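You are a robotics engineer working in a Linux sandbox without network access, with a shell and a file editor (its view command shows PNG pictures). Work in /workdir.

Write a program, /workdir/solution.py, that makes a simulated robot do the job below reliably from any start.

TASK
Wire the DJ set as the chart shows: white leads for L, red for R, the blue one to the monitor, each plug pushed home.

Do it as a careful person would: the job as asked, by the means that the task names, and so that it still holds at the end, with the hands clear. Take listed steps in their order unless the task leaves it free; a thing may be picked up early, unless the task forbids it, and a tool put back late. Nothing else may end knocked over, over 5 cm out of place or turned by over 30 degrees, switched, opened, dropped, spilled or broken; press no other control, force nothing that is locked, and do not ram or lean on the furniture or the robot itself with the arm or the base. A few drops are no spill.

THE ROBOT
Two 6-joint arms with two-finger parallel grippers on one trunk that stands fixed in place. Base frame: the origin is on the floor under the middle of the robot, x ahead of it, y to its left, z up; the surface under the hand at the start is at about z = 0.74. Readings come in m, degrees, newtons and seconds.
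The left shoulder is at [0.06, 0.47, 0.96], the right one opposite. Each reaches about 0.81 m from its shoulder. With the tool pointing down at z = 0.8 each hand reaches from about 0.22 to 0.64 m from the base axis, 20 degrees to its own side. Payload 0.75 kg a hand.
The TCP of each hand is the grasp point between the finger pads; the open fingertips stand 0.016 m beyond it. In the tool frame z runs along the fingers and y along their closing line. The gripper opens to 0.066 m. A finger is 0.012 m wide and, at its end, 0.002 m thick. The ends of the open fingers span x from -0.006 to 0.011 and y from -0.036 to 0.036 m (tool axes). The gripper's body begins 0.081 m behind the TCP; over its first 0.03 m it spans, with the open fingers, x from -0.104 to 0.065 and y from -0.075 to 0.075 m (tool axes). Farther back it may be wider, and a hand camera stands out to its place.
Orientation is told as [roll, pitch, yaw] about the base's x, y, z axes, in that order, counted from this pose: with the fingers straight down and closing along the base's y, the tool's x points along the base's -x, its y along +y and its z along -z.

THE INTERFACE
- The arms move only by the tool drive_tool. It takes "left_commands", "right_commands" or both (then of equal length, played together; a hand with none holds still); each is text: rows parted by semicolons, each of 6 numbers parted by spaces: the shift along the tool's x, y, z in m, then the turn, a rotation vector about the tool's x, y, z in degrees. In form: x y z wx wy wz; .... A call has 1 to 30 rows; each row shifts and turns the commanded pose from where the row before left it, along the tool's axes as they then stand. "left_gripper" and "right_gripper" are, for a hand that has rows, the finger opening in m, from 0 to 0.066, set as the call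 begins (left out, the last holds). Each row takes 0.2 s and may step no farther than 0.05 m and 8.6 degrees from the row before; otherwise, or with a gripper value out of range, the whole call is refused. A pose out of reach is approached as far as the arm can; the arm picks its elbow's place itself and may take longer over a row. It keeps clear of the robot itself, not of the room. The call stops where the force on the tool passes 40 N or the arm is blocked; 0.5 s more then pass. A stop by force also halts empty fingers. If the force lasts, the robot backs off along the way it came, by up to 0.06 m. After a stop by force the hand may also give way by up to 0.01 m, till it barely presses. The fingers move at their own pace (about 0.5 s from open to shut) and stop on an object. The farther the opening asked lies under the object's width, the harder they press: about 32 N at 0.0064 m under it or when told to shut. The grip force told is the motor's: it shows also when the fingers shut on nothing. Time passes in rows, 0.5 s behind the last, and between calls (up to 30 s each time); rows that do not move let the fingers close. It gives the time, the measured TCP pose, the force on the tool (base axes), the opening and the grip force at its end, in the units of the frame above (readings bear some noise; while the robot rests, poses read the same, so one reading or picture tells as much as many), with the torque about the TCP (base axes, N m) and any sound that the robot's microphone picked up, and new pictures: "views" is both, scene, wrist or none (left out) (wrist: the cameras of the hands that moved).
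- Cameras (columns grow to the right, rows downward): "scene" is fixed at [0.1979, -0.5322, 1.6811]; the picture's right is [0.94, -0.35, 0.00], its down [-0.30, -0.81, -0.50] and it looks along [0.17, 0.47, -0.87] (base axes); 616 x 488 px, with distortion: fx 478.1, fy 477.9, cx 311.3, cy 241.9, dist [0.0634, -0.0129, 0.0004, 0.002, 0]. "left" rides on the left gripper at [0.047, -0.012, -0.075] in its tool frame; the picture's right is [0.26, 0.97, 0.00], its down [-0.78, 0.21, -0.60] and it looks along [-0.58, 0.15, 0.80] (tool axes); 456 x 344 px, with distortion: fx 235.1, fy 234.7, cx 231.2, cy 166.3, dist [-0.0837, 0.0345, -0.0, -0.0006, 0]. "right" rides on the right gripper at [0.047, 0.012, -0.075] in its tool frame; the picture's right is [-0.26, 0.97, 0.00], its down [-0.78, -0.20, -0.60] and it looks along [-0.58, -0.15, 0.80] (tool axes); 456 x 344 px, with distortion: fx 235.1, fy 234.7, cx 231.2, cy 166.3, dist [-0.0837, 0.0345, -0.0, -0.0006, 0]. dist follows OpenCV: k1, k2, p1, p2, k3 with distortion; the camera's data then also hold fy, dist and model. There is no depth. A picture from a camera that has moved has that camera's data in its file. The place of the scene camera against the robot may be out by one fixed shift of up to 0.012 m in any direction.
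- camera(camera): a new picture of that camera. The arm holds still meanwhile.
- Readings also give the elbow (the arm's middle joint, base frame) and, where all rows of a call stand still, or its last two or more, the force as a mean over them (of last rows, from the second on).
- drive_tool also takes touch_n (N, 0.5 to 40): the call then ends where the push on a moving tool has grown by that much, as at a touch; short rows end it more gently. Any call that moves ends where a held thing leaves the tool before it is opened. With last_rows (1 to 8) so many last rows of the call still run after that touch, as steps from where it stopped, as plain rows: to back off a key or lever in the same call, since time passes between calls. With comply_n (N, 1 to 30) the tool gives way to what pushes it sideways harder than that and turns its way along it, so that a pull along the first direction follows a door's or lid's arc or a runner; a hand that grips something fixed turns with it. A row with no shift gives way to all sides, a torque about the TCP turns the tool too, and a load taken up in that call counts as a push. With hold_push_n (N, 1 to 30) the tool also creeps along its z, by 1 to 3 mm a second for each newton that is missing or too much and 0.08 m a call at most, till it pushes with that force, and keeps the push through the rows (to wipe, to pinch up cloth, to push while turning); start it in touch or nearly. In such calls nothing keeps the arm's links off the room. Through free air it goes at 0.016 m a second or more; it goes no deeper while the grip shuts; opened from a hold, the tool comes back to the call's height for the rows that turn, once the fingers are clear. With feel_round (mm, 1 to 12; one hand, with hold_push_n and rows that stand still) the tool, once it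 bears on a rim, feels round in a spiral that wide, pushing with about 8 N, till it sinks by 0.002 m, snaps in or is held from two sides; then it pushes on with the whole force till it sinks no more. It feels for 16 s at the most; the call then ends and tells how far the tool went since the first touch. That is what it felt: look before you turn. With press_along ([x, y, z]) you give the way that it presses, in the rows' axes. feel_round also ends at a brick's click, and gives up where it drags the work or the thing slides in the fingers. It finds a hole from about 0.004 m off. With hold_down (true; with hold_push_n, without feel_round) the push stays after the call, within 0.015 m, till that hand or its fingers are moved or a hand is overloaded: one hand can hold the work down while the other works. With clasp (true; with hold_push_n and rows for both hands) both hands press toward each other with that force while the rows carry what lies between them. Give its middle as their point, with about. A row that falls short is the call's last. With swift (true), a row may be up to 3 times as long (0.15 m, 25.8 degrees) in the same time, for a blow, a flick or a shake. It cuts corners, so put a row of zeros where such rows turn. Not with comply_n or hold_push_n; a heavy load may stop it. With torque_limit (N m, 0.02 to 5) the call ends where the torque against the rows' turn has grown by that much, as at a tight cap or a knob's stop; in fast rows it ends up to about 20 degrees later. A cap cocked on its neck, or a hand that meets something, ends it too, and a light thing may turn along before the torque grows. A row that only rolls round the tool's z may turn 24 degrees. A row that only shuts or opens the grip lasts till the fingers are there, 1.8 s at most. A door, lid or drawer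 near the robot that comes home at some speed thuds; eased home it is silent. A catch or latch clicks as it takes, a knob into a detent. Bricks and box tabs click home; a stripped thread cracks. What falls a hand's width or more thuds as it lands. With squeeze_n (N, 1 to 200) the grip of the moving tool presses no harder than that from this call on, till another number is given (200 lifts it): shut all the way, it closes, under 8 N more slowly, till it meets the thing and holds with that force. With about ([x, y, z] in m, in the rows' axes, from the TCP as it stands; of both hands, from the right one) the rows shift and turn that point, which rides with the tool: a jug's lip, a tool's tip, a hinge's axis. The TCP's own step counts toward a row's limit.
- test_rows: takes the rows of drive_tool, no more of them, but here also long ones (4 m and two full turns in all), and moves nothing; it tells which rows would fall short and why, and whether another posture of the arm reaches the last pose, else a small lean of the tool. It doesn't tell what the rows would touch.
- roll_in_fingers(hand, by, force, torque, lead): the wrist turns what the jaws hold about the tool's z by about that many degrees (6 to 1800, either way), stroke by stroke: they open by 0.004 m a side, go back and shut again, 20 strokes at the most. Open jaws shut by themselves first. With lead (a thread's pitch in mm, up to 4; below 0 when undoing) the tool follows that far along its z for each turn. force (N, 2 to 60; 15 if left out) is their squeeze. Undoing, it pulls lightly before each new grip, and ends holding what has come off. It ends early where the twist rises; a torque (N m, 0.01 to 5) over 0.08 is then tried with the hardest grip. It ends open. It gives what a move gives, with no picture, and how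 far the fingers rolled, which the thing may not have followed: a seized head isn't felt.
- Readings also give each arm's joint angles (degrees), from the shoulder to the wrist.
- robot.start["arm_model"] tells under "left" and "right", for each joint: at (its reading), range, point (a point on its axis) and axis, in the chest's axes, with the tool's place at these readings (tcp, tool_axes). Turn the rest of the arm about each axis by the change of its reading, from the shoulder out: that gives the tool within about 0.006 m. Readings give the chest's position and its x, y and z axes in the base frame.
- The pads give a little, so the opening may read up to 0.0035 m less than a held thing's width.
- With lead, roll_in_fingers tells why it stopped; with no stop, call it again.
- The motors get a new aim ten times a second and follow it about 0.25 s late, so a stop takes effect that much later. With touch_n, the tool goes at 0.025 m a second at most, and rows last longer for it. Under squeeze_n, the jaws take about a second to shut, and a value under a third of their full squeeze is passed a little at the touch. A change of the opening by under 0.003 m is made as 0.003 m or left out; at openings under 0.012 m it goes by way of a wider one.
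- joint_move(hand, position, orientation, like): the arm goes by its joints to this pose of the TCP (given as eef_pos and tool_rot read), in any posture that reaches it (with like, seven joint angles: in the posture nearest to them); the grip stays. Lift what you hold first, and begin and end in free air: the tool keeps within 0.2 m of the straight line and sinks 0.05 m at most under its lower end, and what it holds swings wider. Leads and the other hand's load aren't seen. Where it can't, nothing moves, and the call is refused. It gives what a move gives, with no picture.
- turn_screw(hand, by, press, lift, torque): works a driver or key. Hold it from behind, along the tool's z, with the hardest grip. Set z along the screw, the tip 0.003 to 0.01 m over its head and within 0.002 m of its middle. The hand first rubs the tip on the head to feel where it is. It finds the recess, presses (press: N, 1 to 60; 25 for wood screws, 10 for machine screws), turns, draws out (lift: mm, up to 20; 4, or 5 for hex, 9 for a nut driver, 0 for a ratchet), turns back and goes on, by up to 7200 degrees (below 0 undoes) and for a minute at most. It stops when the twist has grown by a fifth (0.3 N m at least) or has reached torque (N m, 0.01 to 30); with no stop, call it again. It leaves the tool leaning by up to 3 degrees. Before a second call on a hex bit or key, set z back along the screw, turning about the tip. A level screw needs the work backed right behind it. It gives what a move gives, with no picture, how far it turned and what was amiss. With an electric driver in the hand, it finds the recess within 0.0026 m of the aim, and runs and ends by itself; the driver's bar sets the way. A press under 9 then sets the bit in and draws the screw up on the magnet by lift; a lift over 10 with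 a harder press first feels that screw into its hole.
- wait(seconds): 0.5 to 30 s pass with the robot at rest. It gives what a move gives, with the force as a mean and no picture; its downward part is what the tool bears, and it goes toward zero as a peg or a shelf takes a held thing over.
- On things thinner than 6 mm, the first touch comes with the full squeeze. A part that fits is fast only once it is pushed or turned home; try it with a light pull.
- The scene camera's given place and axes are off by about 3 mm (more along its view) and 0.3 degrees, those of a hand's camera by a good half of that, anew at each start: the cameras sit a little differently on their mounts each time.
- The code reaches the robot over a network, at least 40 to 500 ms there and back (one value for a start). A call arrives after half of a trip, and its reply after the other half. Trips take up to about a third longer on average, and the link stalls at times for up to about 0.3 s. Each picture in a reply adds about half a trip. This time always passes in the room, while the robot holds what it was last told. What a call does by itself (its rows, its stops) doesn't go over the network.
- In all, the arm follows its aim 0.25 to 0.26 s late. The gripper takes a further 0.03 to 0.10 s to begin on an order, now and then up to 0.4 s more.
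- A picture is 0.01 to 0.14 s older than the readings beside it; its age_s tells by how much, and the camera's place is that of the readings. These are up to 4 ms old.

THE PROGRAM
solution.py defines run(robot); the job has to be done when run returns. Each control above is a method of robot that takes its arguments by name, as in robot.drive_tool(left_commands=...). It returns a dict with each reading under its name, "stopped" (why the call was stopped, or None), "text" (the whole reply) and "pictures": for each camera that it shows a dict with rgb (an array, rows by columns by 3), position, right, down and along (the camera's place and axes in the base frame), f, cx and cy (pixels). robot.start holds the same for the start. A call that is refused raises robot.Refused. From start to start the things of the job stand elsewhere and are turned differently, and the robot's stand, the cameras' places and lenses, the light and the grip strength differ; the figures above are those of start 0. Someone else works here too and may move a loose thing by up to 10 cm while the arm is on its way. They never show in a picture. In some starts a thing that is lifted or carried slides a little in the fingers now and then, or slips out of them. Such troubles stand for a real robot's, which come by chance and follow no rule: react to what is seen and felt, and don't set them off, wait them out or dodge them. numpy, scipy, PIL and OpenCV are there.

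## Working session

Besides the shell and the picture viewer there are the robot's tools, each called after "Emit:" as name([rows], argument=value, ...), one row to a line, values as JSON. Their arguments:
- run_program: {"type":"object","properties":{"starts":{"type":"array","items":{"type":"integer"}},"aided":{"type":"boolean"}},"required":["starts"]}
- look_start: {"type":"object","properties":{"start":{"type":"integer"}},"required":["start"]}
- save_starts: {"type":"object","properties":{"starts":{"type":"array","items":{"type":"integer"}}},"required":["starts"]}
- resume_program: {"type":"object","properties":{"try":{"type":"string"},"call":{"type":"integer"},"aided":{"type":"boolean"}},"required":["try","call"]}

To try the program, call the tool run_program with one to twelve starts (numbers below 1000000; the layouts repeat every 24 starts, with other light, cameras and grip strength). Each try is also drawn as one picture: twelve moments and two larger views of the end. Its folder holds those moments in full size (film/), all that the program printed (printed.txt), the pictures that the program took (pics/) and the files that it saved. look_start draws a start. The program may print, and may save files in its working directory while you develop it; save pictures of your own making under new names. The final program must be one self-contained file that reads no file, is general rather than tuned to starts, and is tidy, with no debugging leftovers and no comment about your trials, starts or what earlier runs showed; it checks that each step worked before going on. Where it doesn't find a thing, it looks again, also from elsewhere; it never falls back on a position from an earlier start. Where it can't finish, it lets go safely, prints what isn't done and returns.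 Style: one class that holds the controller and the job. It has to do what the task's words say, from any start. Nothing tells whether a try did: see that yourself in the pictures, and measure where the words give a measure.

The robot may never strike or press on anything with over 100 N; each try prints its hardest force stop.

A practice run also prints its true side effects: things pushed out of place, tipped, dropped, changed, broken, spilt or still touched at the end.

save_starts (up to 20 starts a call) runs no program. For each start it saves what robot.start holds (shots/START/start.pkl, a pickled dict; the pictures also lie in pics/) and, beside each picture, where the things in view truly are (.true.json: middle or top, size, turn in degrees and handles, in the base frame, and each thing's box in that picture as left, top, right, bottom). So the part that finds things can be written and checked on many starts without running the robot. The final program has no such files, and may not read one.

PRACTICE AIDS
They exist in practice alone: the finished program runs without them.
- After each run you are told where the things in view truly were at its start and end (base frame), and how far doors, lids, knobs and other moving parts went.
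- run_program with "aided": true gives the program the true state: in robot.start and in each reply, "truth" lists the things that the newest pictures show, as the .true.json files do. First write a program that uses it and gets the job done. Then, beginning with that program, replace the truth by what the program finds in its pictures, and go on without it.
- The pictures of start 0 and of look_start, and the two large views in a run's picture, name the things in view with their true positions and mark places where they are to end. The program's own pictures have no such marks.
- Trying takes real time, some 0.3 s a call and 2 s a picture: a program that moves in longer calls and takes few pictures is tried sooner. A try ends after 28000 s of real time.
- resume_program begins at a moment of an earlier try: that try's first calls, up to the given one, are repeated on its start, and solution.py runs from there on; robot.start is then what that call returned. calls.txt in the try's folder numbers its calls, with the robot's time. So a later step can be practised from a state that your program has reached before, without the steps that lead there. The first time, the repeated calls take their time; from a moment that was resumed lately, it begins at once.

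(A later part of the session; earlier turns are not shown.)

```bash
cd /workdir; cat src/15_space.py src/40_track.py
```

```text
    # ---- Free space ----

    def socket(self, name):
        """The middle of a socket's mouth and the direction into it."""
        socket = SOCKETS[name]
        device = self.devices[socket.device]
        across = level(device.heading + np.pi / 2)
        return device.centre + across * (socket.along - DEVICES[socket.device].along), level(device.heading)

    def obstacles(self):
        """Boxes as origin, heading, low corner and high corner, with heights from the floor."""
        mixer = self.devices["mixer"].centre
        boxes = [(X * PLATFORM_EDGE, 0.0, (-1, -1, PLATFORM_TOP - 0.04), (0, 1, PLATFORM_TOP)),
                 (mixer, 0.0, (-1, TABLE_HALF, 0), (1, 1, 2)),
                 (mixer, 0.0, (0.04, -0.33, 0), (0.2, 0.33, 0.85))]
        for name, device in self.devices.items():
            half, top = DEVICES[name].half, DEVICES[name].top
            boxes.append((device.centre, device.heading, (0, -half, 0), (0.16, half, top)))
        for name in SOCKETS:
            if self.state[name] != "empty":
                mouth, inward = self.socket(name)
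                boxes.append((mouth, heading_of(inward), (-0.05, -BODY_RADIUS, mouth[2] - BODY_RADIUS),
                              (0, BODY_RADIUS, mouth[2] + BODY_RADIUS)))
        return [(origin * [1, 1, 0], turn(Z * heading), np.array(low), np.array(high))
                for origin, heading, low, high in boxes]

    def clearance(self, place, rotation, opening, boxes, load=()):
        """How near the hand and the points of its load come to the boxes, or its body to the table."""
        finger = self.finger_shape + Y * opening / 2
        points = place + np.vstack([self.hand_shape, finger, finger * [1, -1, 1], *load]) @ rotation.T
        nearest = min(points[:len(self.hand_shape), 2].min() - TABLE, 0.03)
        for origin, axes, low, high in boxes:
            middle = (place - origin) @ axes
            if norm(middle - np.clip(middle, low, high)) < 0.2:
                local = (points - origin) @ axes
                beyond = np.maximum(low - local, local - high)
                nearest = min(nearest, (norm(np.maximum(beyond, 0)) + np.minimum(beyond.max(axis=1), 0)).min())
        return nearest

    def easiest(self, side, options, opening):
        """Of options with a cost and poses, the one that leaves joints and hand most room.

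        Its ease is at most 1, and below 0 if it can't be done.
        """
        boxes, best = self.obstacles(), None

        def ease(option, room):
            return room - 2 if room < 0.33 else max(min(room, 1) - option.cost, 0.01 * room)

        for option in options:
            option.room = min(self.margin(side, *pose) for pose in option.poses) / 15
        for option in sorted(options, key=lambda o: -ease(o, o.room)):
            if best and ease(option, option.room) <= best.ease:
                break
            read = self.forward(side, self.solve(side, *option.poses[0]))  # The robot guards its platform by this.
            gap = min(self.clearance(*read, opening, boxes[:1]) - 0.003,
                      *(self.clearance(*pose, opening, boxes) for pose in option.poses))
            option.side, option.ease = side, ease(option, min(option.room, gap / 0.011))
            if not best or option.ease > best.ease:
                best = option
        return best

    def way(self, side, place, rotation):
        """Poses that lead to this one by way of the lowest height at which nothing is near."""
        arm, boxes, start = self.arms[side], self.obstacles(), self.pose(side)
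        load = [arm.held.centre + np.outer(np.linspace(CONE_END, PIN_TIP, 8), arm.held.axis)] if arm.held else []
        opening = 2 * BODY_RADIUS if arm.held else max(arm.opening, 0.04)
        needed = min(self.clearance(*pose, opening, boxes, load) for pose in (start, (place, rotation)))
        for height in np.arange(0.815, 1.02, 0.025):
            poses = [(np.r_[p[:2], height], r) for p, r in (start, (place, rotation)) if p[2] < height]
            poses.append((place, rotation))
            if all(self.clearance(*self.forward(side, q + arm.offset), opening, boxes, load)
                   >= min(0.018, needed - 0.002) for q in self.route(side, poses, 0.025)):
                break
        return poses

    def station(self, side, x, y, z, heading, tilt):
        """A pose for looking; it shifts with the row of devices, the more the farther out it is."""
        face, middle, _ = self.devices["mixer"].centre if self.devices else np.zeros(3)
        return (np.array([x + 0.7 * max(face - 0.51, 0), y * (OUTWARD[side] + middle / 0.45), z]),
                attitude(heading * DEG * OUTWARD[side], tilt * DEG))

    def viewpoint(self, side, point, short):
        """A pose from which a hand's camera sees a point well, at least this much short of it."""
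        shoulder = self.arms[side].shoulder * [1, 1, 0]
        away = point * [1, 1, 0] - shoulder
        reach = np.clip(norm(away) - short, 0.22, 0.47)
        tilt = np.clip(np.arctan2(norm(away) - reach + 0.03, 0.3) - 45 * DEG, -25 * DEG, 15 * DEG)
        return shoulder + unit(away) * reach + Z * 0.97, attitude(heading_of(away), tilt)

    def travel(self, side, place, rotation, **options):
        """Bring a tool to a pose round all obstacles, with the other arm out of the way if that is free."""
        other = OTHER[side]
        rest = self.station(other, *SURVEYS[0][0])
        if norm(self.pose(other)[0] - rest[0]) > 0.03 and not self.arms[other].held:
            self.move({other: self.way(other, *rest)})
        if self.arms[side].adrift:
            self.anchor(side)
        self.move({side: self.way(side, place, rotation)}, 0.028 if self.arms[side].held else 0.04, **options)

    # ---- Keeping track of the plugs ----

    def tour(self, stations, sides=SIDES):
        """Views from these stations; the right hand starts from the last, so the hands stay apart."""
        views = []
        for pair in zip(stations, stations[::-1]):
            goals = {side: self.station(side, *station) for side, station in zip(SIDES, pair) if side in sides}
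            self.move({side: self.way(side, *goal) if self.devices else [goal] for side, goal in goals.items()},
                      opening=0.066, look=True)
            views += [self.view(side) for side in goals]
        return views

    def look_at(self, point, short):
        """A view of a point by the nearer hand."""
        side = min(SIDES, key=lambda s: norm(point - self.arms[s].shoulder))
        self.travel(side, *self.viewpoint(side, point, short), opening=0.066, look=True)
        return self.view(side)

    def loose(self):
        """The plugs that are in no socket."""
        return [plug for name, plug in self.plugs.items() if self.state[name] == "empty"]

    def in_view(self, view, plug):
        """Whether a view shows the whole of a plug's last known place from well above."""
        return plug.centre is not None and unit(view.place - plug.centre)[2] > 0.6 and (
            self.sample(view, plug.centre + np.outer([-0.03, 0, 0.03], plug.axis))[:, SEEN].min() > 0.99)

    def faces(self, view, mouth):
        """Whether a view shows the whole of a socket's place from in front."""
        return norm(mouth - view.place) < 0.4 and unit(mouth - view.place)[0] > 0.55 and (
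            self.sample(view, mouth + np.array([Y, -Y, Z, -Z]) * 0.02)[:, SEEN].min() > 0.99)

    def plugs_on_table(self, views, known):
        """The plugs of the known ones' colours that these views show on the table, each from its best view."""
        taken = [self.socket(name)[0] - self.socket(name)[1] * BODY_HALF
                 for name in SOCKETS if self.state[name] != "empty"]
        found = []
        for view in views:
            fits = self.find_plugs(view, {plug.colour for plug in known})
            for plug in known:
                if self.in_view(view, plug) and all(norm(fit.centre - plug.centre) > 0.012 for fit in fits):
                    fit = self.fit_plug(view, plug.colour, plug.centre, plug.axis)
                    if fit.share > 0.6 and norm(fit.centre - plug.centre) < 0.005:
                        fit.likeness = max(fit.likeness, 0.7)
                        fits.append(fit)
            for fit in fits:
                sight = unit(fit.centre - view.place)
                fit.worth = fit.share + min(fit.likeness, 1.0) - 0.4 * norm(fit.centre - view.place)
                if fit.worth > 1.15 and all(norm(np.cross(centre - view.place, sight)) > 0.012 for centre in taken):
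                    found.append(fit)
        plugs = []
        for plug in sorted(found, key=lambda p: -p.worth):
            if not any(p.colour == plug.colour and norm(p.centre - plug.centre) < 0.012 for p in plugs):
                plugs.append(plug)
        return plugs

    def note(self, views, colours=COLOURS, were=None):
        """Match the plugs in these views to the known ones, so that each keeps its socket.

        Plugs that are dragged along keep their heading.  were holds the known plugs as they lay before.
        """
        known = [plug for plug in self.loose() if plug.colour in colours]
        found = self.plugs_on_table(views, known)
        cost = np.full((len(known), len(found) + len(known)), 9.0)
        for row, plug in enumerate(known):
            if were:
                vars(plug).update(were[plug.socket])
            in_view = any(self.in_view(view, plug) for view in views)
            cost[row, len(found) + row] = 0.45 if plug.sought else 0.1 if in_view or plug.centre is None else 0.02
            plug.seen &= not in_view
            for column, other in enumerate(found):
                if other.colour == plug.colour and self.within_lead(plug, other.centre, 0.04):
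                    change, sure = 0.055, np.clip((other.worth - 1.4) / 0.25, 0, 1)
                    if plug.centre is not None:
                        gap = norm(plug.centre - other.centre)
                        change = min(gap, 0.03 + 0.25 * gap) + 0.06 * (1 - plug.axis @ other.axis)
                    cost[row, column] = change * (4 - 3 * sure) - 0.2 * sure
        for row, column in zip(*linear_sum_assignment(cost)):
            if column < len(found):
                known[row].centre, known[row].axis, known[row].seen = found[column].centre, found[column].axis, True

    def within_lead(self, plug, place, slack):
        """Whether a plug can lie at this place, given where its other end is plugged in."""
        if self.state[MATE[plug.socket]] == "empty":
            return True
        mouth, inward = self.socket(MATE[plug.socket])
        return norm(place - mouth + inward * BODY_HALF) < LEAD_LENGTH + slack

    def survey(self, thorough):
        """Look the table over, and again from elsewhere while a plug is newly missing or, if thorough, any."""
        def missing():
            return [plug for plug in self.loose() if not plug.seen and (thorough or not plug.sought)]

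        self.overview, were = [], {plug.socket: dict(vars(plug)) for plug in self.loose()}
        for stations, short in zip(SURVEYS, (0.12, 0.03, 0.22)):
            self.overview += self.tour(stations)
            self.note(self.overview, COLOURS, were)
            for plug in missing()[:3]:
                if plug.centre is not None and not plug.seen:
                    self.overview.append(self.look_at(plug.centre, short))
                    self.note(self.overview, [plug.colour], were)
            if not missing():
                break
        for plug in self.loose():
            plug.sought = not plug.seen
        self.find_devices(self.overview)
        self.surveyed = True

    def pair_up(self, colour):
        """Share out the plugs of a colour among its sockets by how its untouched leads lie."""
        names = [name for name, socket in SOCKETS.items() if socket.colour == colour]
        middle = self.devices["mixer"].centre[1]

        def cost(plugs):
            total, centres = 0.0, {name: plug.centre for name, plug in zip(names, plugs)}
            for outer, inner in (pair for pair in CHART if pair[0] in names):
                outward, farther = OUTWARD[GOES[outer]], LANE[outer] - 1
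                ends = [(centres[name], sense) for name, sense in ((outer, outward), (inner, -outward))
                        if centres[name] is not None]
                total -= sum(20 * sense * (centre[1] - middle) + farther * centre[0] for centre, sense in ends)
                if len(ends) == 2:
                    span = ends[0][0] - ends[1][0]
                    total += 2 * np.log1p(((norm(span) - LEAD_SPAN) / 0.008)**2) + (span[0] / 0.08)**2
            return total

        for name, plug in zip(names, min(itertools.permutations(self.plugs[name] for name in names), key=cost)):
            self.plugs[name], plug.socket = plug, name

    def find_devices(self, views):
        """Locate by an empty socket the devices that are lost or that these views don't show in their places."""
        for title, device in self.devices.items():
            names = [name for name in SOCKETS if SOCKETS[name].device == title and self.state[name] == "empty"]
            due = [(name, view) for name in names for view in views if self.faces(view, self.socket(name)[0])]
            if due and title != "mixer" and not device.lost:
                device.lost = not any(self.search(name, [view], 0.012, [device.heading]) for name, view in due)
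            for short in (None, 0.22, 0.3, 0.16):
                if names and device.lost:
                    views = views + [self.look_at(device.centre, short)] if short else views
                    device.lost = not any(self.locate(name, views) for name in names)

    def table_grid(self):
        """Places on the table before the row, 1.5 mm apart, at the height of a cord."""
        return lattice(np.arange(0.16, 0.62, 0.0015), np.arange(-0.64, 0.64, 0.0015) + self.devices["mixer"].centre[1],
                       [TABLE + CORD_RADIUS])[:, :, 0]

    def free_places(self, plug):
        """Places where a plug may lie, each with a cost for the cords and other plugs that are there already."""
        grid, mixer = self.table_grid(), self.devices["mixer"].centre
        clutter = grid[np.max([self.clutter(view, grid) for view in self.overview], axis=0) > 0.5]
        offsets = clutter - plug.centre
        clutter = clutter[(np.abs(offsets @ plug.axis) > 0.06) | (norm(np.cross(offsets, plug.axis)) > 0.011)]
        along = np.linspace(-DRAWN["right"], DRAWN["left"], 48) + mixer[1]
        places = lattice(np.arange(mixer[0] - 0.085, 0.24, -0.02), along, [TABLE + BODY_RADIUS]).reshape(-1, 3)
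        return [(place, min((norm(clutter - place) < 0.032).sum() / 500, 0.6))
                for place in places if self.within_lead(plug, place, -0.06)]

    def trace(self, plug, count):
        """Points 0.01 m apart along the cord behind a plug, and how surely each of them shows the cord."""
        grid = self.table_grid()
        tint = np.max([self.table_map(view, grid, True)[..., COLOURS.index(plug.colour)] for view in self.overview], 0)
        tint = np.pad(np.clip(cv2.GaussianBlur(tint, (0, 0), 0.7) / 0.2, 0, 1), 1)

        def shows(points):
            cells = np.clip(np.round((points - grid[0, 0])[..., :2] / 0.0015) + 1, 0, np.array(tint.shape) - 1)
            return tint[cells[..., 0].astype(int), cells[..., 1].astype(int)]

        start = np.r_[(plug.centre + plug.axis * CONE_END)[:2], TABLE + CORD_RADIUS]
        paths, headings, scores = start[None, None], np.array([heading_of(-plug.axis)]), np.zeros(1)
        bends = np.arange(-4, 5) * 7 * DEG
        for _ in range(count):
            headings, paths = (headings[:, None] + bends).ravel(), np.repeat(paths, len(bends), axis=0)
            steps = np.column_stack([np.cos(headings), np.sin(headings), 0 * headings]) * 0.01
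            scores = (scores[:, None] - 2 * bends**2).ravel() + sum(
                shows(paths[:, -1] + steps * share) for share in (1 / 3, 2 / 3, 1)) / 3
            best = np.argsort(-scores)[:400]
            paths = np.concatenate([paths, (paths[:, -1] + steps)[:, None]], axis=1)[best]
            headings, scores = headings[best], scores[best]
        return paths[0], shows(paths[0])
```

```bash
cd /workdir; cat src/50_pick.py; cat dev/tail_trace.py; cat dev/resume.py; cat dev/b1.txt
```

```text
    # ---- Picking up and laying down ----

    def in_hand(self, side):
        """The middle and the axis of the held plug in the base frame."""
        held, (place, rotation) = self.arms[side].held, self.pose(side)
        return place + rotation @ held.centre, rotation @ held.axis

    @staticmethod
    def grasp(plug, tilt, roll, along=GRIP_AT, radius=BODY_RADIUS):
        """The pose in which the shut pads lie on a plug or a piece of cord and the fingertips on the table."""
        rotation = attitude(heading_of(plug.axis), tilt, roll)
        rise = turn(level(heading_of(plug.axis)) * roll) @ Z
        tips = np.vstack([(FINGER[:4] + Y * radius) * [1, sense, 1] for sense in (1, -1)])
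        place = plug.centre + plug.axis * along - rotation @ PAD
        place = place + rise * (TABLE - place[2] - (tips @ rotation[2]).min()) / rise[2]
        return Record(place=place, rotation=rotation, rise=rise, tilt=tilt, roll=roll,
                      hover=place + rise * 0.065 - plug.axis * 0.02)

    def plan_grasp(self, side, plug, tilts, most_roll):
        """The easiest grasp; a roll makes it shallow."""
        options = [self.grasp(plug, tilt, roll * DEG)
                   for tilt in tilts for roll in range(-most_roll, most_roll + 1, 5)]
        for option in options:
            option.cost = abs(option.roll) / (70 * DEG)
            option.poses = [(place, option.rotation)
                            for place in (option.place, option.place + option.rise * 0.03, option.hover)]
        return self.easiest(side, options, 0.026)

    def free_spot(self, view, plug):
        """Where along a plug, and how wide, the fingers find least in their way; whether a cord lies ahead."""
        steps = np.arange(-34, 35) * 0.0015
        local = lattice(steps, steps, [0.0])[:, :, 0]
        clutter = self.clutter(view, plug.centre - Z * 0.002 + local @ turn(Z * heading_of(plug.axis)).T)
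        along, aside = local[..., 0], np.abs(local[..., 1])

        liked = ((GRIP_AT, 0.026), (0.001, 0.02), (-0.011, 0.02), (0.009, 0.026))[plug.misgrips % 4]

        def trouble(option):
            swept = (np.abs(along - option[0]) < 0.009) & (aside > 0.0095) & (aside < option[1] / 2 + 0.005)
            return clutter[swept].mean() + (8 + 12 * plug.misgrips) * np.abs(np.subtract(option, liked)).sum()

        spot, opening = min(itertools.product(np.arange(-0.011, 0.01, 0.002), (0.02, 0.026)), key=trouble)
        ahead = (along > spot) & (along < PIN_TIP + 0.003) & (aside > 0.0095) & (aside < 0.014)
        return spot, opening, clutter[ahead].mean() > 0.06

    def pick(self, side, plug, tilt, most_roll):
        """Take a plug off the table and measure it in the fingers."""
        grasp, expected = self.plan_grasp(side, plug, [tilt], most_roll), Record(**vars(plug))
        plug.balks += 1
        self.travel(side, grasp.hover, grasp.rotation, opening=0.04, look=True)
        view, plug.seen = self.view(side), False
        self.note([view], [plug.colour])
        grasp = self.plan_grasp(side, plug, [tilt], most_roll)
        if (not plug.seen or norm(plug.centre - expected.centre) > 0.03 or plug.axis @ expected.axis < 0.8
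                or grasp.ease < -1.8):
            raise RuntimeError("a %s plug is not where it was" % plug.colour)
        spot, opening, covered = self.free_spot(view, plug)
        grasp = self.grasp(plug, tilt, grasp.roll, spot)
        self.move({side: [(grasp.place + grasp.rise * 0.024, grasp.rotation)]}, 0.015, opening=opening, look=True)
        near = self.fit_plug(self.view(side), plug.colour, plug.centre, plug.axis)
        if near.share > 0.6:
            plug.centre, plug.axis = near.centre, near.axis
        grasp = self.grasp(plug, tilt, grasp.roll, spot)
        poses, sink = [(grasp.place + grasp.rise * 0.016, grasp.rotation)], 0.002
        for _ in range(3):
            self.feel(side, poses + [(grasp.place - Z * sink, grasp.rotation)], 0.005)
            short = self.pose(side)[0][2] - grasp.place[2]
            if short < 0.0012 + 0.008 * abs(grasp.roll):
                break
            poses, sink = [], sink + 0.002
        self.grip(side, 0.0)
        if not self.lift(side, plug, grasp.rise, covered):
            plug.misgrips, plug.seen = plug.misgrips + 1, False
            self.release(side)
            raise RuntimeError("the fingers did not get a %s plug alone" % plug.colour)
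        plug.balks = 0

    def lift(self, side, plug, rise, covered):
        """Lift the gripped plug, from under a cord if it is covered; False if the fingers hold something else."""
        def fits():
            return abs(self.reply[side + "_opening"] - 0.0126) < 0.0022

        (place, rotation), back = self.pose(side), level(heading_of(plug.axis)) * -0.05 * covered
        if self.reply[side + "_opening"] > 0.0148:
            self.feel(side, [(place + rise * 0.012 - plug.axis * 0.02, rotation)], 0.004)
        if not fits():
            return False
        self.arms[side].held = Record(plug=plug, centre=(plug.centre - place) @ rotation * [1, 0, 1],
                                      axis=unit(plug.axis @ rotation * [1, 0, 1]), doubt=0.001)
        poses = [(place + back + rise * 0.004, rotation)] if covered else []
        self.move({side: poses + [(place + back + rise * 0.055, rotation)]}, 0.015, look=True)
        if self.measure_held(self.view(side)) and fits():
            return True
        self.feel(side, [(place + back + rise * 0.006, rotation)], 0.01)
        return False

    def measure_held(self, view):
        """Measure the held plug and hide it in the view; it counts as shifted only if that fits clearly better."""
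        held, (place, rotation), soft = self.arms[view.side].held, view.tool, Record(**vars(view))
        soft.layers = cv2.GaussianBlur(view.layers, (0, 0), 0.5)
        soft.layers[..., SEEN] = 1
        self.hide_finger(soft, -OUTWARD[view.side])

        def fit(slide, pitch, doubt):
            axis = rotation @ turn(Y * pitch * DEG) @ held.axis
            return self.fit_plug(soft, held.plug.colour, place + rotation @ held.centre + axis * slide, axis,
                                 -rotation[:, 2], doubt * np.array([1, 0.3, 0.6, 5, 20]), shaded=True)

        best = fit(0, 0, held.doubt)
        needed = best.share + (0.15 if held.doubt < 0.001 else 0.08)
        for slide, pitch in itertools.product((0, -0.005, 0.005, -0.011, 0.011), (0, -10, 10)):
            other = fit(slide, pitch, 0.002) if needed < 0.9 else best
            if other.share > needed:
                best, needed = other, other.share + 0.03
        if best.share > 0.5:
            held.centre, held.axis, held.doubt = (best.centre - place) @ rotation, best.axis @ rotation, 0.0002
        self.hide_plug(view, place + rotation @ held.centre, rotation @ held.axis)
        return best.share > 0.5

    @staticmethod
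    def holding(held, centre, heading, roll):
        """The tool's pose that puts the held plug level at this place and heading."""
        swing = np.cross(held.axis, -X)
        rotation = attitude(heading, 0.0, roll) @ turn(swing * np.arccos(-held.axis[0]) / max(norm(swing), 1e-9))
        return centre - rotation @ held.centre, rotation

    def lay_down(self, side, aim=None):
        """Lay the held plug on a free spot near the aim, or near the hand, from which it can go to its socket."""
        held = self.arms[side].held
        plug, (centre, axis), best = held.plug, aim or self.in_hand(side), None
        spots = [Record(centre=place, axis=way, cost=norm(place - centre) + 0.1 * norm(way - axis) + crowding)
                 for place, crowding in self.free_places(plug) for way in map(level, np.arange(-90, 91, 30) * DEG)]
        for spot in sorted(spots, key=lambda s: s.cost):
            if best and 0.6 - 2 * spot.cost <= best.worth:
                break
            option = self.easiest(side, [
                Record(cost=abs(roll) / 60, poses=[self.holding(held, spot.centre, heading_of(spot.axis), roll * DEG)])
                for roll in (0, -10, 10)], 0.026)
            if option.ease > 0:
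                option.ease = min(self.plan(spot, plug.socket).ease, 0.6)
            option.spot, option.worth = spot, max(option.ease, -0.5 - 3 * (option.room < 0.33)) - 2 * spot.cost
            if not best or option.worth > best.worth:
                best = option
        place, rotation = best.poses[0]
        self.travel(side, place + Z * 0.02, rotation)
        self.feel(side, [(place + Z * 0.001, rotation)], 0.005)
        plug.centre, plug.axis, plug.seen, plug.laid = best.spot.centre, best.spot.axis, False, True
        self.release(side)
        self.follow(plug)

    def follow(self, plug):
        """Expect a lead's other plug to have been drawn after this one."""
        mate = self.plugs[MATE[plug.socket]]
        if mate.centre is not None and norm(mate.centre - plug.centre) > LEAD_LENGTH:
            mate.axis = unit(mate.centre - plug.centre)
            mate.centre, mate.seen = plug.centre + mate.axis * LEAD_SPAN, False

    def release(self, side):
        """Open the fingers and draw them up, off the plug and clear of the cords."""
        self.arms[side].held = None
        self.grip(side, 0.026)
        place, rotation = self.pose(side)
        rise, back = unit(Z - rotation[:, 1] * rotation[2, 1]), rotation[:, 0] * [1, 1, 0]
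        self.move({side: [(place + rise * up + back * aft, rotation)
                          for up, aft in ((0.02, 0.0), (0.05, 0.012), (0.1, 0.025))]}, 0.015)

    def plan_cord_grasp(self, plug):
        """The easiest grasp of a free piece of the cord behind a plug, or None if no cord is seen there."""
        (points, shown), options = self.trace(plug, 20), []
        liked = (0.05, 0.1, 0.15)[plug.tugs % 3]
        for k in range(2, len(points) - 1):
            if shown[:k + 2].mean() > 0.6 and shown[k - 1:k + 2].min() > 0.5:
                axis, patch = unit(points[k - 1] - points[k + 1]), lattice(*[np.arange(-24, 25)] * 2, [0]) * 0.0015
                along, aside = np.abs(patch[:, :, 0] @ axis), norm(np.cross(patch[:, :, 0], axis))
                clutter = np.max([self.clutter(view, points[k] + patch[:, :, 0]) for view in self.overview], axis=0)
                crowding = clutter[(along < 0.012) & (aside > 0.006) & (aside < 0.02)].mean()
                for sense, tilt, roll in itertools.product((1, -1), (0, 20), (0, -15, 15)):
                    piece = Record(centre=points[k], axis=axis * sense)
                    option = self.grasp(piece, tilt * DEG, roll * DEG, 0.0, CORD_RADIUS)
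                    option.point = points[k]
                    option.cost = 1.5 * crowding + 2 * abs(k * 0.01 - CONE_END - liked) + abs(roll) / 70
                    option.poses = [(option.place + option.rise * up, option.rotation) for up in (0, 0.03, 0.07)]
                    options.append(option)
        return options and max((self.easiest(side, [Record(**vars(option)) for option in options], 0.022)
                                for side in SIDES), key=lambda option: option.ease)

    def tug(self, plug):
        """Drag a plug that can't be taken to a free place by its cord."""
        grasp, drags, face = self.plan_cord_grasp(plug), [], self.devices["mixer"].centre[0]
        plug.tugs, plug.balks = plug.tugs + 1, 1
        if not grasp:
            plug.tries += 4
            raise RuntimeError("neither a %s plug nor its cord is seen" % plug.colour)
        side, span = grasp.side, norm(grasp.point - plug.centre)
        for place, crowding in self.free_places(plug):
            end = place + unit(place - plug.centre) * span
            if 0.05 < norm(place - plug.centre) < 0.2 and self.within_lead(plug, end, -0.06 - span):
                shift = (end - grasp.point) * [1, 1, 0]
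                drags.append(Record(centre=place, cost=crowding + 2 * norm(shift) + 4 * max(end[0] + 0.19 - face, 0),
                                    poses=[(grasp.place + shift + Z * 0.01, grasp.rotation)]))
        drag = self.easiest(side, drags, 0.022)
        if not drag or min(grasp.ease, drag.ease) < -1.9:
            raise RuntimeError("the cord of a %s plug is out of reach" % plug.colour)
        self.travel(side, *grasp.poses[2], opening=0.022)
        self.feel(side, [grasp.poses[1], (grasp.place - Z * 0.003, grasp.rotation)], 0.006)
        self.grip(side, 0.0)
        if self.reply[side + "_opening"] > 0.0006:
            self.move({side: [(grasp.place + grasp.rise * 0.02, grasp.rotation), drag.poses[0]]}, 0.015)
            plug.centre, plug.axis = drag.centre, unit(plug.centre - drag.centre)
        plug.seen = plug.sought = False
        self.release(side)


# ======== development tracer (not part of the program) ========
import copy, inspect as _inspect, pickle, time, traceback, os
_LOG = open('log.txt', 'w', buffering=1); _REC = open('rec.pkl', 'wb'); _W = [None]; _N = [0]
np.set_printoptions(suppress=True, linewidth=250, precision=1)
def _say(*a): print(*a, file=_LOG)
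def _mm(v): return np.round(np.asarray(v, float) * 1000, 1)
def _light(w):
    return copy.deepcopy(dict(arms=w.arms, devices=w.devices, state=w.state, plugs=w.plugs, checks=w.checks))
def _pack(r):
    r = dict(r); r['pictures'] = {k: {**p, 'rgb': cv2.imencode('.png', p['rgb'], [cv2.IMWRITE_PNG_COMPRESSION, 1])[1]} for k, p in r.get('pictures', {}).items()}
    return r
class _Proxy:
    def __init__(s, robot):
        s._r = robot; s.start = robot.start; s.Refused = robot.Refused
        pickle.dump((0, 'start', None, _pack(robot.start), None), _REC)
    def __getattr__(s, name):
        def call(**kw):
            st = [f.function for f in _inspect.stack(0)[1:] if f.function in vars(Wiring) and f.function not in ('send', 'wire', 'connect', 'attempt', 'step', 'next_plug', 'plug_in', 'press')][::-1]
            r = getattr(s._r, name)(**kw); _N[0] += 1
            hs = [h for h in SIDES if h + '_commands' in kw] or [kw.get('hand', kw.get('camera', 'left'))]
            _say(f"#{_N[0]} t{r.get('clock')} {'>'.join(st)}", *[f"{h[0]}{_mm(r[h+'_eef_pos'])} F{np.round(r[h+'_wrist_force']).astype(int)} o{r[h+'_opening']*1000:.1f}" for h in hs if h + '_eef_pos' in r],
                 'PIC' * bool(r.get('pictures')), 'HEARD ' + str(r['heard']) if r.get('heard') else '', 'STOP ' + r['stopped'][:170] if r.get('stopped') else '',
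                 *[l[:200] for l in r['text'].split('\n') if (':' not in l[:45] or 'short' in l and 'stopped' not in l) and 'joints allow' not in l])
            pickle.dump((_N[0], '>'.join(st), kw, _pack(r), _light(_W[0])), _REC); _REC.flush()
            return r
        return call
def _wrap(name, after):
    f = getattr(Wiring, name)
    def g(self, *a, **k):
        out = f(self, *a, **k)
        try: after(self, out, *a, **k)
        except Exception: _say('trace error', name, traceback.format_exc(limit=1))
        return out
    setattr(Wiring, name, g)
def _moved(w, out, goals, *a, **k):
    for h, poses in goals.items():
        p, R = w.pose(h); e = p - poses[-1][0]; r = turn_of(R @ poses[-1][1].T) / DEG
        if norm(e) > .004 or norm(r) > 1.5 or os.environ.get('ALLERR'): _say('     err', h[0], _mm(e), r, 'sag', w.arms[h].sag / DEG, 'play', w.arms[h].play / DEG)
_wrap('move', _moved)
_wrap('calibrate', lambda w, o, v: _say('  CAL', o, *[w.arms[h].offset / DEG for h in SIDES], *[_mm(w.arms[h].mount_shift) for h in SIDES], _mm(w.devices['mixer'].centre) if w.devices else ''))
_AB = dict(zip(SOCKETS, 'MON aL aR 1L 1R BOO mL mR 2L 2R bL bR pL pR'.split()))
def _pl(p): return _AB[p.socket] + (f":{p.centre[0]*1000:.0f},{p.centre[1]*1000:.0f},{heading_of(p.axis)/DEG:.0f}" if p.centre is not None else '') + '?' * (not p.seen)
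_wrap('note', lambda w, o, v, c=COLOURS, were=None: _say('  NOTE', ' '.join(_pl(p) for p in w.loose() if p.colour in c)))
_wrap('prepare', lambda w, o: _say('== PAIRS', ' '.join(_pl(p) for p in w.loose()), 'mixer', _mm(w.devices['mixer'].centre)))
_wrap('next_plug', lambda w, p, l: _say('== NEXT #%d' % _N[0], _pl(p), 'tug' if p.balks > 1 or not p.seen else 'draw' if w.to_draw(p) else 'ease %.2f' % w.plan(p, p.socket).ease + (',%s:%.1f' % (_AB[w.blocking(p).plug.socket], w.blocking(p).harm) if w.blocking(p).harm > .25 else ''), 'missing', *[_pl(q) for q in l if not q.seen]))
_wrap('follow', lambda w, o, p: _say('== LAID', _pl(p), 'mate', _pl(w.plugs[MATE[p.socket]])))
_wrap('free_spot', lambda w, o, *a: _say('  spot', _mm(o[:2]), o[2]))
def _held(w, o, v):
    h = w.arms[v.side].held; _say('  held', o, _mm(h.centre), 'tilt %.1f yaw %.1f' % (np.arctan2(h.axis[2], -h.axis[0]) / DEG, h.axis[1] / DEG), 'tip', _mm(h.centre + h.axis * PIN_TIP), 'share %.2f' % max(_S[-16:])); _S.clear()
_wrap('measure_held', _held)
_W.append(0); _W.append(0)
_S = []
def _fp(w, o, *a, **k):
    if k.get('shaded'): _S.append(o.share)
_wrap('fit_plug', _fp)
def _fr(w, o, *a, **k): _W[2] = o.share
_wrap('fit_ring', _fr)
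_wrap('refine', lambda w, o, n, v, *a: _say('  ring', n, o, _mm(w.socket(n)[0]), '%.1f' % (heading_of(w.socket(n)[1]) / DEG), 'share %.2f' % _W[2], len(v)))
def _tip(w, o, side, name, *a):
    if w.arms[side].held:
        g, m = w.tip_offset(side, name); _say('  tip gap', _mm(g), 'miss', _mm(m), *(['force', str(a[1])] if len(a) > 1 else ['->', o]))
for _n in ('line_up', 'enter', 'push', 'push_home'): _wrap(_n, _tip)
_wrap('plug_in', lambda w, o, s, n: _say('== RESULT', n, w.state[n], 'device', _mm(w.devices[SOCKETS[n].device].centre)))
_wrap('locate', lambda w, o, n, v: _say('  locate', n, o, _mm(w.socket(n)[0]), '%.0f' % (heading_of(w.socket(n)[1]) / DEG)))
_wrap('inspect', lambda w, o, n, v: _say('== INSPECT', n, w.state[n], 'gap', None if o is None else _mm(o)))
_print = print
def print(*a, **k):
    if not k: _print('!! #%d' % _N[0], *a, file=_LOG)
    if k or a[0] != 'Setback:': _print(*a, **k)
    if a and a[0] == 'Setback:':
        _N.append(0)
        if len(_N) > _LIMIT: raise _Stop()
class _Stop(BaseException): pass
_LIMIT = 10
def run(robot):
    w = _W[0] = Wiring(_Proxy(robot))
    try: w.wire()
    except _Stop: _print('stopped', sum(v in ('home', 'checked') for v in w.state.values()), 'home')
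    except Exception:
        _say(traceback.format_exc()); raise
    _say('== END', w.state)
    try: w.let_go(); w.tour(SURVEYS[0])
    except Exception: pass
# resume.py RUN n [steps]: solution.py that goes on from call n of a recorded run
from rec import *
import sys,base64,zlib,subprocess
run,n=sys.argv[1],int(sys.argv[2]); steps=int(sys.argv[3]) if len(sys.argv)>3 else 120
R=recs(run,lambda k,st,r: k in (n,n+1))
def plain(o):
    if isinstance(o,Record): return ('R',{k:plain(v) for k,v in vars(o).items()})
    if isinstance(o,dict): return {k:plain(v) for k,v in o.items()}
    if isinstance(o,np.ndarray): return ('A',o.tolist())
    if isinstance(o,np.generic): return o.item()
    if isinstance(o,tuple): return ('T',[plain(v) for v in o])
    return o
s0={k:v for k,v in R[0].r.items() if k not in('truth','text')}; s0['pictures']={h:{k:v for k,v in p.items() if k!='rgb'} for h,p in s0['pictures'].items()}
blob=base64.b64encode(zlib.compress(repr((plain(s0),plain({**R[n+1].state,"checks":R[n].state["checks"],"plugs":R[n].state["plugs"]}))).encode())).decode()
t=open('tail_trace.py').read().replace("    w = _W[0] = Wiring(_Proxy(robot))\n    try: w.wire()\n",f'''    import base64, zlib
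    def back(o):
        if isinstance(o, tuple): return Record(**back(o[1])) if o[0] == 'R' else np.array(o[1]) if o[0] == 'A' else tuple(back(v) for v in o[1])
        return {{k: back(v) for k, v in o.items()}} if isinstance(o, dict) else o
    s0, st = map(back, eval(zlib.decompress(base64.b64decode({blob!r}))))
    for p in s0['pictures'].values(): p['rgb'] = np.zeros((2, 2, 3), np.uint8)
    w = _W[0] = Wiring(_Proxy(Record(start=s0, Refused=robot.Refused)))
    w.robot._r = robot; w.reply = robot.start
    for key in ('arms', 'plugs'):
        for k, v in st.pop(key).items(): vars(getattr(w, key)[k]).update(vars(v))
    vars(w).update(st)
    try:
        w.let_go(); w.survey(False)
        for _ in range({steps}):
            if w.attempt(w.step) is False: break
''')
open('tail_resume.py','w').write(t); subprocess.run(['python3','build.py','tail_resume.py'])
w.let_go(); w.survey(False)
def push(side, name, roll, force, lean=np.zeros(3), n=2, **o):
    self = w; arm, inward = self.arms[side], self.socket(name)[1]
    place, rotation = self.at_socket(arm.held, name, self.tip_offset(side, name)[0] - 0.004, roll)
    q, load = self.solve(side, place, rotation), force * inward + lean
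    jacobian = self.forward(side, q + arm.offset, True)
    bend = jacobian.T @ np.r_[load, np.cross(rotation @ arm.held.centre, load)] / STIFFNESS
    sliding = np.clip(np.linalg.solve(jacobian, np.r_[inward, 0, 0, 0]) / 0.5, -1, 1)
    sag, play = self.slack(side, q)
    _say('   push', force, lean, 'sliding', sliding, 'bend', bend / DEG, 'play', play / DEG, 'q', q / DEG)
    command = q + sag + play * sliding + bend
    self.send({side: [(arm.command + command) / 2] + [command] * n}, **o)
def press(side, name, roll, *a):
    for f, y, z in ((4, 0, 0), (4, 15, 15), (4, 5, 5), (12, 5, 5), (20, 5, 5), (24, 5, 5), (28, 5, 5), (28, 10, 8), (32, 10, 8)):
        push(side, name, roll, f, np.array([0, y, z]))
        if w.snapped or w.reply['stopped']: break
    raise _Stop()
w.press = press
w.step()
```

```bash
cd /workdir/runs; ls | tail -12; tail -40 025*/log.txt | cut -c1-260
```

```text
017_start6
017_start7
017_start8
018_start7
019_start7
020_start7
021_start7
022_start7
023_start7
024_start7
025_start7
026_start7
#1 t921.3 survey>tour>move l[ 237.3  531.9 1000. ] F[ 2  0 -2] o65.5 r[ 237.7  -83.9 1000.1] F[-4 -6 -2] o65.9 PIC  
#2 t923.8 survey>tour>move l[ 238.9  329.2 1000.6] F[-4  3 -1] o65.5 r[ 238.1 -238.4 1001.8] F[4 3 1] o65.9 PIC  
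#3 t926.1 survey>tour>move l[ 240.2  125.2 1000.1] F[-4  6 -2] o65.5 r[ 239.6 -387.   999.8] F[5 2 0] o65.9 PIC  
     err l [-0.6  4.4  0.5] [ 0.7  0.1 -0.1] sag [-0.2 -0.9  0.1 -0.1 -0.4  0.1] play [0.3 1.1 0.5 0.3 0.4 0.3]
  NOTE MON:295,381,115 aL:333,638,91 aR:395,522,56 mR:314,46,95 2R:248,63,83 bL:302,-386,-77 bR:265,-482,-90 pL:422,-430,-113 pR:383,-487,-91
#4 t932.5 check>travel>move l[466.5  75.4 831.7] F[-5  6  1] o49.6 PIC  
== INSPECT MAIN L in gap -19.8
#5 t934.0 check>move l[471.6  72.9 822.7] F[-5  5  1] o23.5   
#6 t936.1 check>feel l[472.1  73.6 796.7] F[ 1 -2  4] o23.5   
#7 t937.6 check>grip l[471.8  73.8 795.7] F[-2  1  8] o7.1   
   push 4 [0 0 0] sliding [-1.  1. -1.  1.  1. -1.] bend [-0.8 -0.1 -0.2 -0.3 -0.1 -0. ] play [0.3 1.4 0.6 0.3 0.3 0.3] q [ 49.2  48.2  68.6 -20.4  52.6  59.9]
#8 t938.9 check>push l[472.4  73.  796. ] F[-21  13  10] o6.9   
   push 4 [ 0 15 15] sliding [-1.  1. -1.  1.  1. -1.] bend [-3.9 -1.6 -0.4 -1.3  0.5  0.2] play [0.3 1.4 0.6 0.3 0.3 0.3] q [ 49.2  48.3  68.5 -20.4  52.6  59.8]
#9 t940.1 check>push l[472.6  73.1 795.9] F[-25   0   2] o6.9   
   push 4 [0 5 5] sliding [-1.  1. -1.  1.  1. -1.] bend [-1.8 -0.6 -0.2 -0.6  0.1  0.1] play [0.3 1.4 0.6 0.3 0.3 0.3] q [ 49.1  48.3  68.5 -20.4  52.7  59.8]
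#10 t941.4 check>push l[472.7  73.2 795.9] F[-24  11   5] o6.9   
   push 12 [0 5 5] sliding [-1.  1. -1.  1.  1. -1.] bend [-3.4 -0.8 -0.5 -1.1 -0.1  0.1] play [0.3 1.4 0.6 0.3 0.3 0.3] q [ 49.1  48.3  68.4 -20.4  52.7  59.8]
#11 t942.7 check>push l[472.8  72.9 795.9] F[-32  10   4] o6.9   
   push 20 [0 5 5] sliding [-1.  1. -1.  1.  1. -1.] bend [-4.9 -1.  -0.8 -1.7 -0.4  0.1] play [0.3 1.4 0.6 0.3 0.3 0.3] q [ 49.1  48.3  68.4 -20.4  52.7  59.8]
#12 t944.1 check>push l[473.1  72.5 795.8] F[-32   5   5] o7.1   
   push 24 [0 5 5] sliding [-1.  1. -1.  1.  1. -1.] bend [-5.6 -1.1 -1.  -1.9 -0.5  0.1] play [0.3 1.4 0.6 0.3 0.3 0.3] q [ 49.1  48.3  68.3 -20.3  52.7  59.7]
#13 t945.4 check>push l[479.5  73.1 797.5] F[-30   2  -2] o7.1   
   push 28 [0 5 5] sliding [-1.  1. -1.  1.  1. -1.] bend [-6.4 -1.2 -1.1 -2.2 -0.6  0.1] play [0.3 1.4 0.6 0.3 0.3 0.3] q [ 48.6  49.2  66.6 -20.   53.4  58.8]
#14 t946.8 check>push l[483.4  72.8 797. ] F[-1  2  1] o7.3  HEARD snap STOP stopped in row 3 (left hand): the force on the tool passed its limit at 40 N (the readings are from after the stop); the commanded pose is now the measured one
== END {'MONITOR IN': 'empty', 'DECK A OUT L': 'empty', 'DECK A OUT R': 'empty', 'CH 1 L': 'home', 'CH 1 R': 'home', 'BOOTH': 'home', 'MAIN L': 'in', 'MAIN R': 'empty', 'CH 2 L': 'home', 'CH 2 R': 'empty', 'DECK B OUT L': 'empty', 'DECK B OUT R': 'empty', 'AMP
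```

```bash
cd /workdir/dev; cat t26.py; cat t25.py; cat ins.py; python3 t25.py 017_start7 2>&1 | tail -40
```

```text
import sys,re,glob
AB=dict(zip(["MONITOR IN","DECK A OUT L","DECK A OUT R","CH 1 L","CH 1 R","BOOTH","MAIN L","MAIN R","CH 2 L","CH 2 R","DECK B OUT L","DECK B OUT R","AMP IN L","AMP IN R"],'MON aL aR 1L 1R BOO mL mR 2L 2R bL bR pL pR'.split()))
for d in sorted(glob.glob(f'/workdir/runs/{sys.argv[1]}*')):
    out=[];best=None
    for l in open(d+'/log.txt'):
        if l.startswith('#') and 'push_home>push' in l:
            F=list(map(int,re.search(r'F\[(.*?)\]',l)[1].split())); h=l.split()[3][0]
            if best is None or F[0]<best[0]: best=F
        if l.startswith('== RESULT') and best:
            n=[v for k,v in AB.items() if k+' ' in l][0]
            out.append('%s%s%s %d,%d,%d'%(n,h,'!'*(' in device' in l),-best[0],best[1],best[2])); best=None
    print(d[-7:],' | '.join(out))
import sys,re,glob,collections
import numpy as np
tot=collections.Counter(); show=[]
for d in sorted(glob.glob(f'/workdir/runs/{sys.argv[1]}*')):
    seq=[];n0=0;F=None
    for l in open(d+'/log.txt'):
        if l.startswith('#'): last=l
        if l.startswith('  tip gap') and 'force' in l and 'push_home' in last:
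            g=float(l.split()[2]); f=int(float(l.split()[-1])); m=re.search(r'miss \[(.*?)\]',l)[1].split(); F=re.search(r'F\[(.*?)\]',last)[1].split()
            if not seq: n0=last.split()[0]
            seq.append((f,g,'snap' in last,F,m))
        if l.startswith('== RESULT'):
            if seq:
                tot[(max(s[0] for s in seq),'in' if ' in device' in l else 'home')]+=1
                if ' in device' in l: print(d[-7:],n0,l[10:24],' '.join('%d:%.1f(%s,%s)'%(s[0],s[1],*s[3][1:]) for s in seq),'miss',seq[-1][4])
                stall=[(s[0],s[1]) for a,s in zip(seq,seq[1:]) if a[1]-s[1]<1.0 and s[1]>-26.5]
                if stall: show.append(max(stall))
            seq=[]
print(sorted(tot.items()))
h=collections.defaultdict(list)
for f,g in show: h[int(round(g))].append(f)
for g in sorted(h): print(g,sorted(h[g]))
import sys,re,glob
al='all' in sys.argv
for run in [a for a in sys.argv[1:] if a!='all']:
  for d in sorted(glob.glob(f'/workdir/runs/{run}'+'*'*('_' not in run))):
    print('--',d.split('/')[-1]); seq=[]; side=''; name=''; n0=0; ok=[]
    def flush(res):
        global seq
        s=' '.join(seq)
        if seq and (al or '/' in s or '!' not in s or 'STOP' in s): print('  ',n0,side,name,res,s)
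        elif seq: ok.append(seq[-1].split(':')[0])
        seq=[]
    for l in open(d+'/log.txt'):
        m=re.match(r'#(\d+) t\S+ (\S+) (\w)\[',l)
        if m:
            n,st=m[1],m[2]; snap='snap' in l
            if 'enter' in st and not seq: n0=n; side=m[3]
            if st=='enter>move' and 'PIC' in l: seq.append('/')
            if 'STOP' in l and 'push' in st: seq.append('STOP')
        if l.startswith('== NEXT'): flush('-'); name=l.split()[3].split(':')[0]
        m=re.match(r'  tip gap (\S+) miss \[\s*(\S+)\s+(\S+)\s+(\S+)\s*\] force (\S+)',l)
        if m and 'check' not in st: seq.append('%s:%.0f%s'%(m[5],float(m[1]),'!'*snap)+('(%.0f,%.0f)'%(float(m[3]),float(m[4])) if max(abs(float(m[3])),abs(float(m[4])))>2.5 else ''))
        if l.startswith('== RESULT'): flush(l.split(' device')[0].split()[-1])
    print('   plain, snapped at',*ok)
_start7 #219 CH 1 R in devi 4:-16.3(4,2) 4:-16.8(8,7) 8:-16.9(7,7) 12:-17.1(4,5) 16:-18.9(3,4) 16:-21.4(4,4) 16:-24.0(4,3) 16:-26.3(5,4) 16:-28.3(4,4) 16:-29.9(4,3) 16:-30.9(4,4) 20:-36.3(2,1) miss ['0.', '0.3', '-1.1']
_start7 #333 MAIN L in devi 4:-16.7(10,4) 8:-17.8(4,3) 12:-19.4(9,2) 12:-19.7(9,4) 16:-20.4(9,4) 20:-20.5(8,4) 24:-20.6(7,3) 28:-20.9(4,5) 32:-21.6(7,2) miss ['0.', '-0.5', '-2.']
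[((12, 'home'), 3), ((16, 'home'), 6), ((20, 'home'), 2), ((20, 'in'), 1), ((24, 'home'), 1), ((32, 'in'), 1)]
-23 [12]
-22 [32]
-21 [12]
-20 [8, 8, 12, 12, 16, 16, 20]
-19 [8]
-18 [8]
-17 [12]
```

```bash
cd /workdir/runs; grep -v "^ *err" 026*/log.txt | tail -34 | cut -c1-200
```

```text
#6 t934.9 check>feel l[471.9  71.8 796.5] F[ 0 -1  4] o23.5   
#7 t936.4 check>grip l[471.3  72.7 793.6] F[-1 -1  7] o6.7   
#8 t937.8 check>push l[471.6  72.2 793.6] F[-14  11   9] o6.7   
  tip gap -20.2 miss [ 0.   0.2 -0.2] force 0
#9 t939.0 check>push l[472.   71.9 793.6] F[-19  12  11] o6.7   
  tip gap -20.6 miss [ 0.  -0.3 -0.5] force 4
#10 t940.4 check>push l[472.1  71.8 793.6] F[-26  15   7] o6.7   
  tip gap -20.7 miss [ 0.  -0.1 -0.8] force 8
#11 t941.6 check>push l[472.2  71.7 793.5] F[-28  12   8] o6.7   
  tip gap -20.8 miss [ 0.  -0.1 -1.1] force 12
#12 t942.9 check>push l[473.8  72.  792.2] F[-20  -2  12] o6.9   
  tip gap -22.4 miss [ 0.   0.6 -1.9] force 16
#13 t944.2 check>push l[473.8  71.9 792.2] F[-28   6   8] o6.9   
  tip gap -22.5 miss [ 0.   0.2 -1.9] force 16
#14 t945.7 check>push l[473.8  71.9 792.2] F[-30   6   5] o6.9   
  tip gap -22.4 miss [ 0.   0.2 -2.1] force 20
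#15 t947.0 check>push l[473.9  71.8 792.2] F[-33   6   4] o6.9   
  tip gap -22.5 miss [ 0.   0.2 -2.1] force 24
#16 t948.2 check>push l[473.9  71.7 792.2] F[-34   5   4] o6.9   
  tip gap -22.5 miss [ 0.   0.2 -2.1] force 28
#17 t949.5 check>push l[474.   71.6 792.1] F[-38   7   3] o6.9   
  tip gap -22.6 miss [ 0.   0.1 -2.2] force 32
#18 t950.8 check>push l[474.   71.2 792.1] F[-38   6   3] o6.9   
  tip gap -22.6 miss [ 0.  -0.3 -2.2] force 36
#19 t951.9 check>push l[473.7  72.  792.1] F[-4  5  6] o7.1   STOP stopped in row 3 (left hand): the force on the tool passed its limit at 40 N (the readings are from after the stop); the commanded po
  tip gap -22.3 miss [ 0.   0.7 -2.2] force 40
#20 t953.0 check>ease_off l[473.5  72.  792.2] F[ 0  0 -4] o7.1   
#21 t954.5 check>release>grip l[474.   71.3 793.6] F[ 1 -2 -2] o25.8   
#22 t957.1 check>release>move l[453.1  67.7 909.1] F[ 1  0 -4] o26.0   
== END {'MONITOR IN': 'empty', 'DECK A OUT L': 'empty', 'DECK A OUT R': 'empty', 'CH 1 L': 'home', 'CH 1 R': 'home', 'BOOTH': 'home', 'MAIN L': 'in', 'MAIN R': 'empty', 'CH 2 L': 'home', 'CH 2 R': 'em
#23 t958.1 let_go>anchor l[451.9  68.4 907.4] F[ 4 -6  1] o26.0   
#24 t961.6 tour>move l[ 237.7  533.4 1000.9] F[ 1  0 -4] o65.9 r[237.  -82.1 997.9] F[-3 -6 -2] o65.9 PIC  
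#25 t964.1 tour>move l[239.6 326.9 997.8] F[-4  3 -2] o65.9 r[ 239.2 -237.5  997.6] F[4 5 1] o65.9 PIC  
#26 t966.4 tour>move l[ 240.3  121.3 1001.4] F[-3  6 -2] o65.9 r[ 240.5 -386.9 1000.5] F[5 1 1] o65.9 PIC  
```

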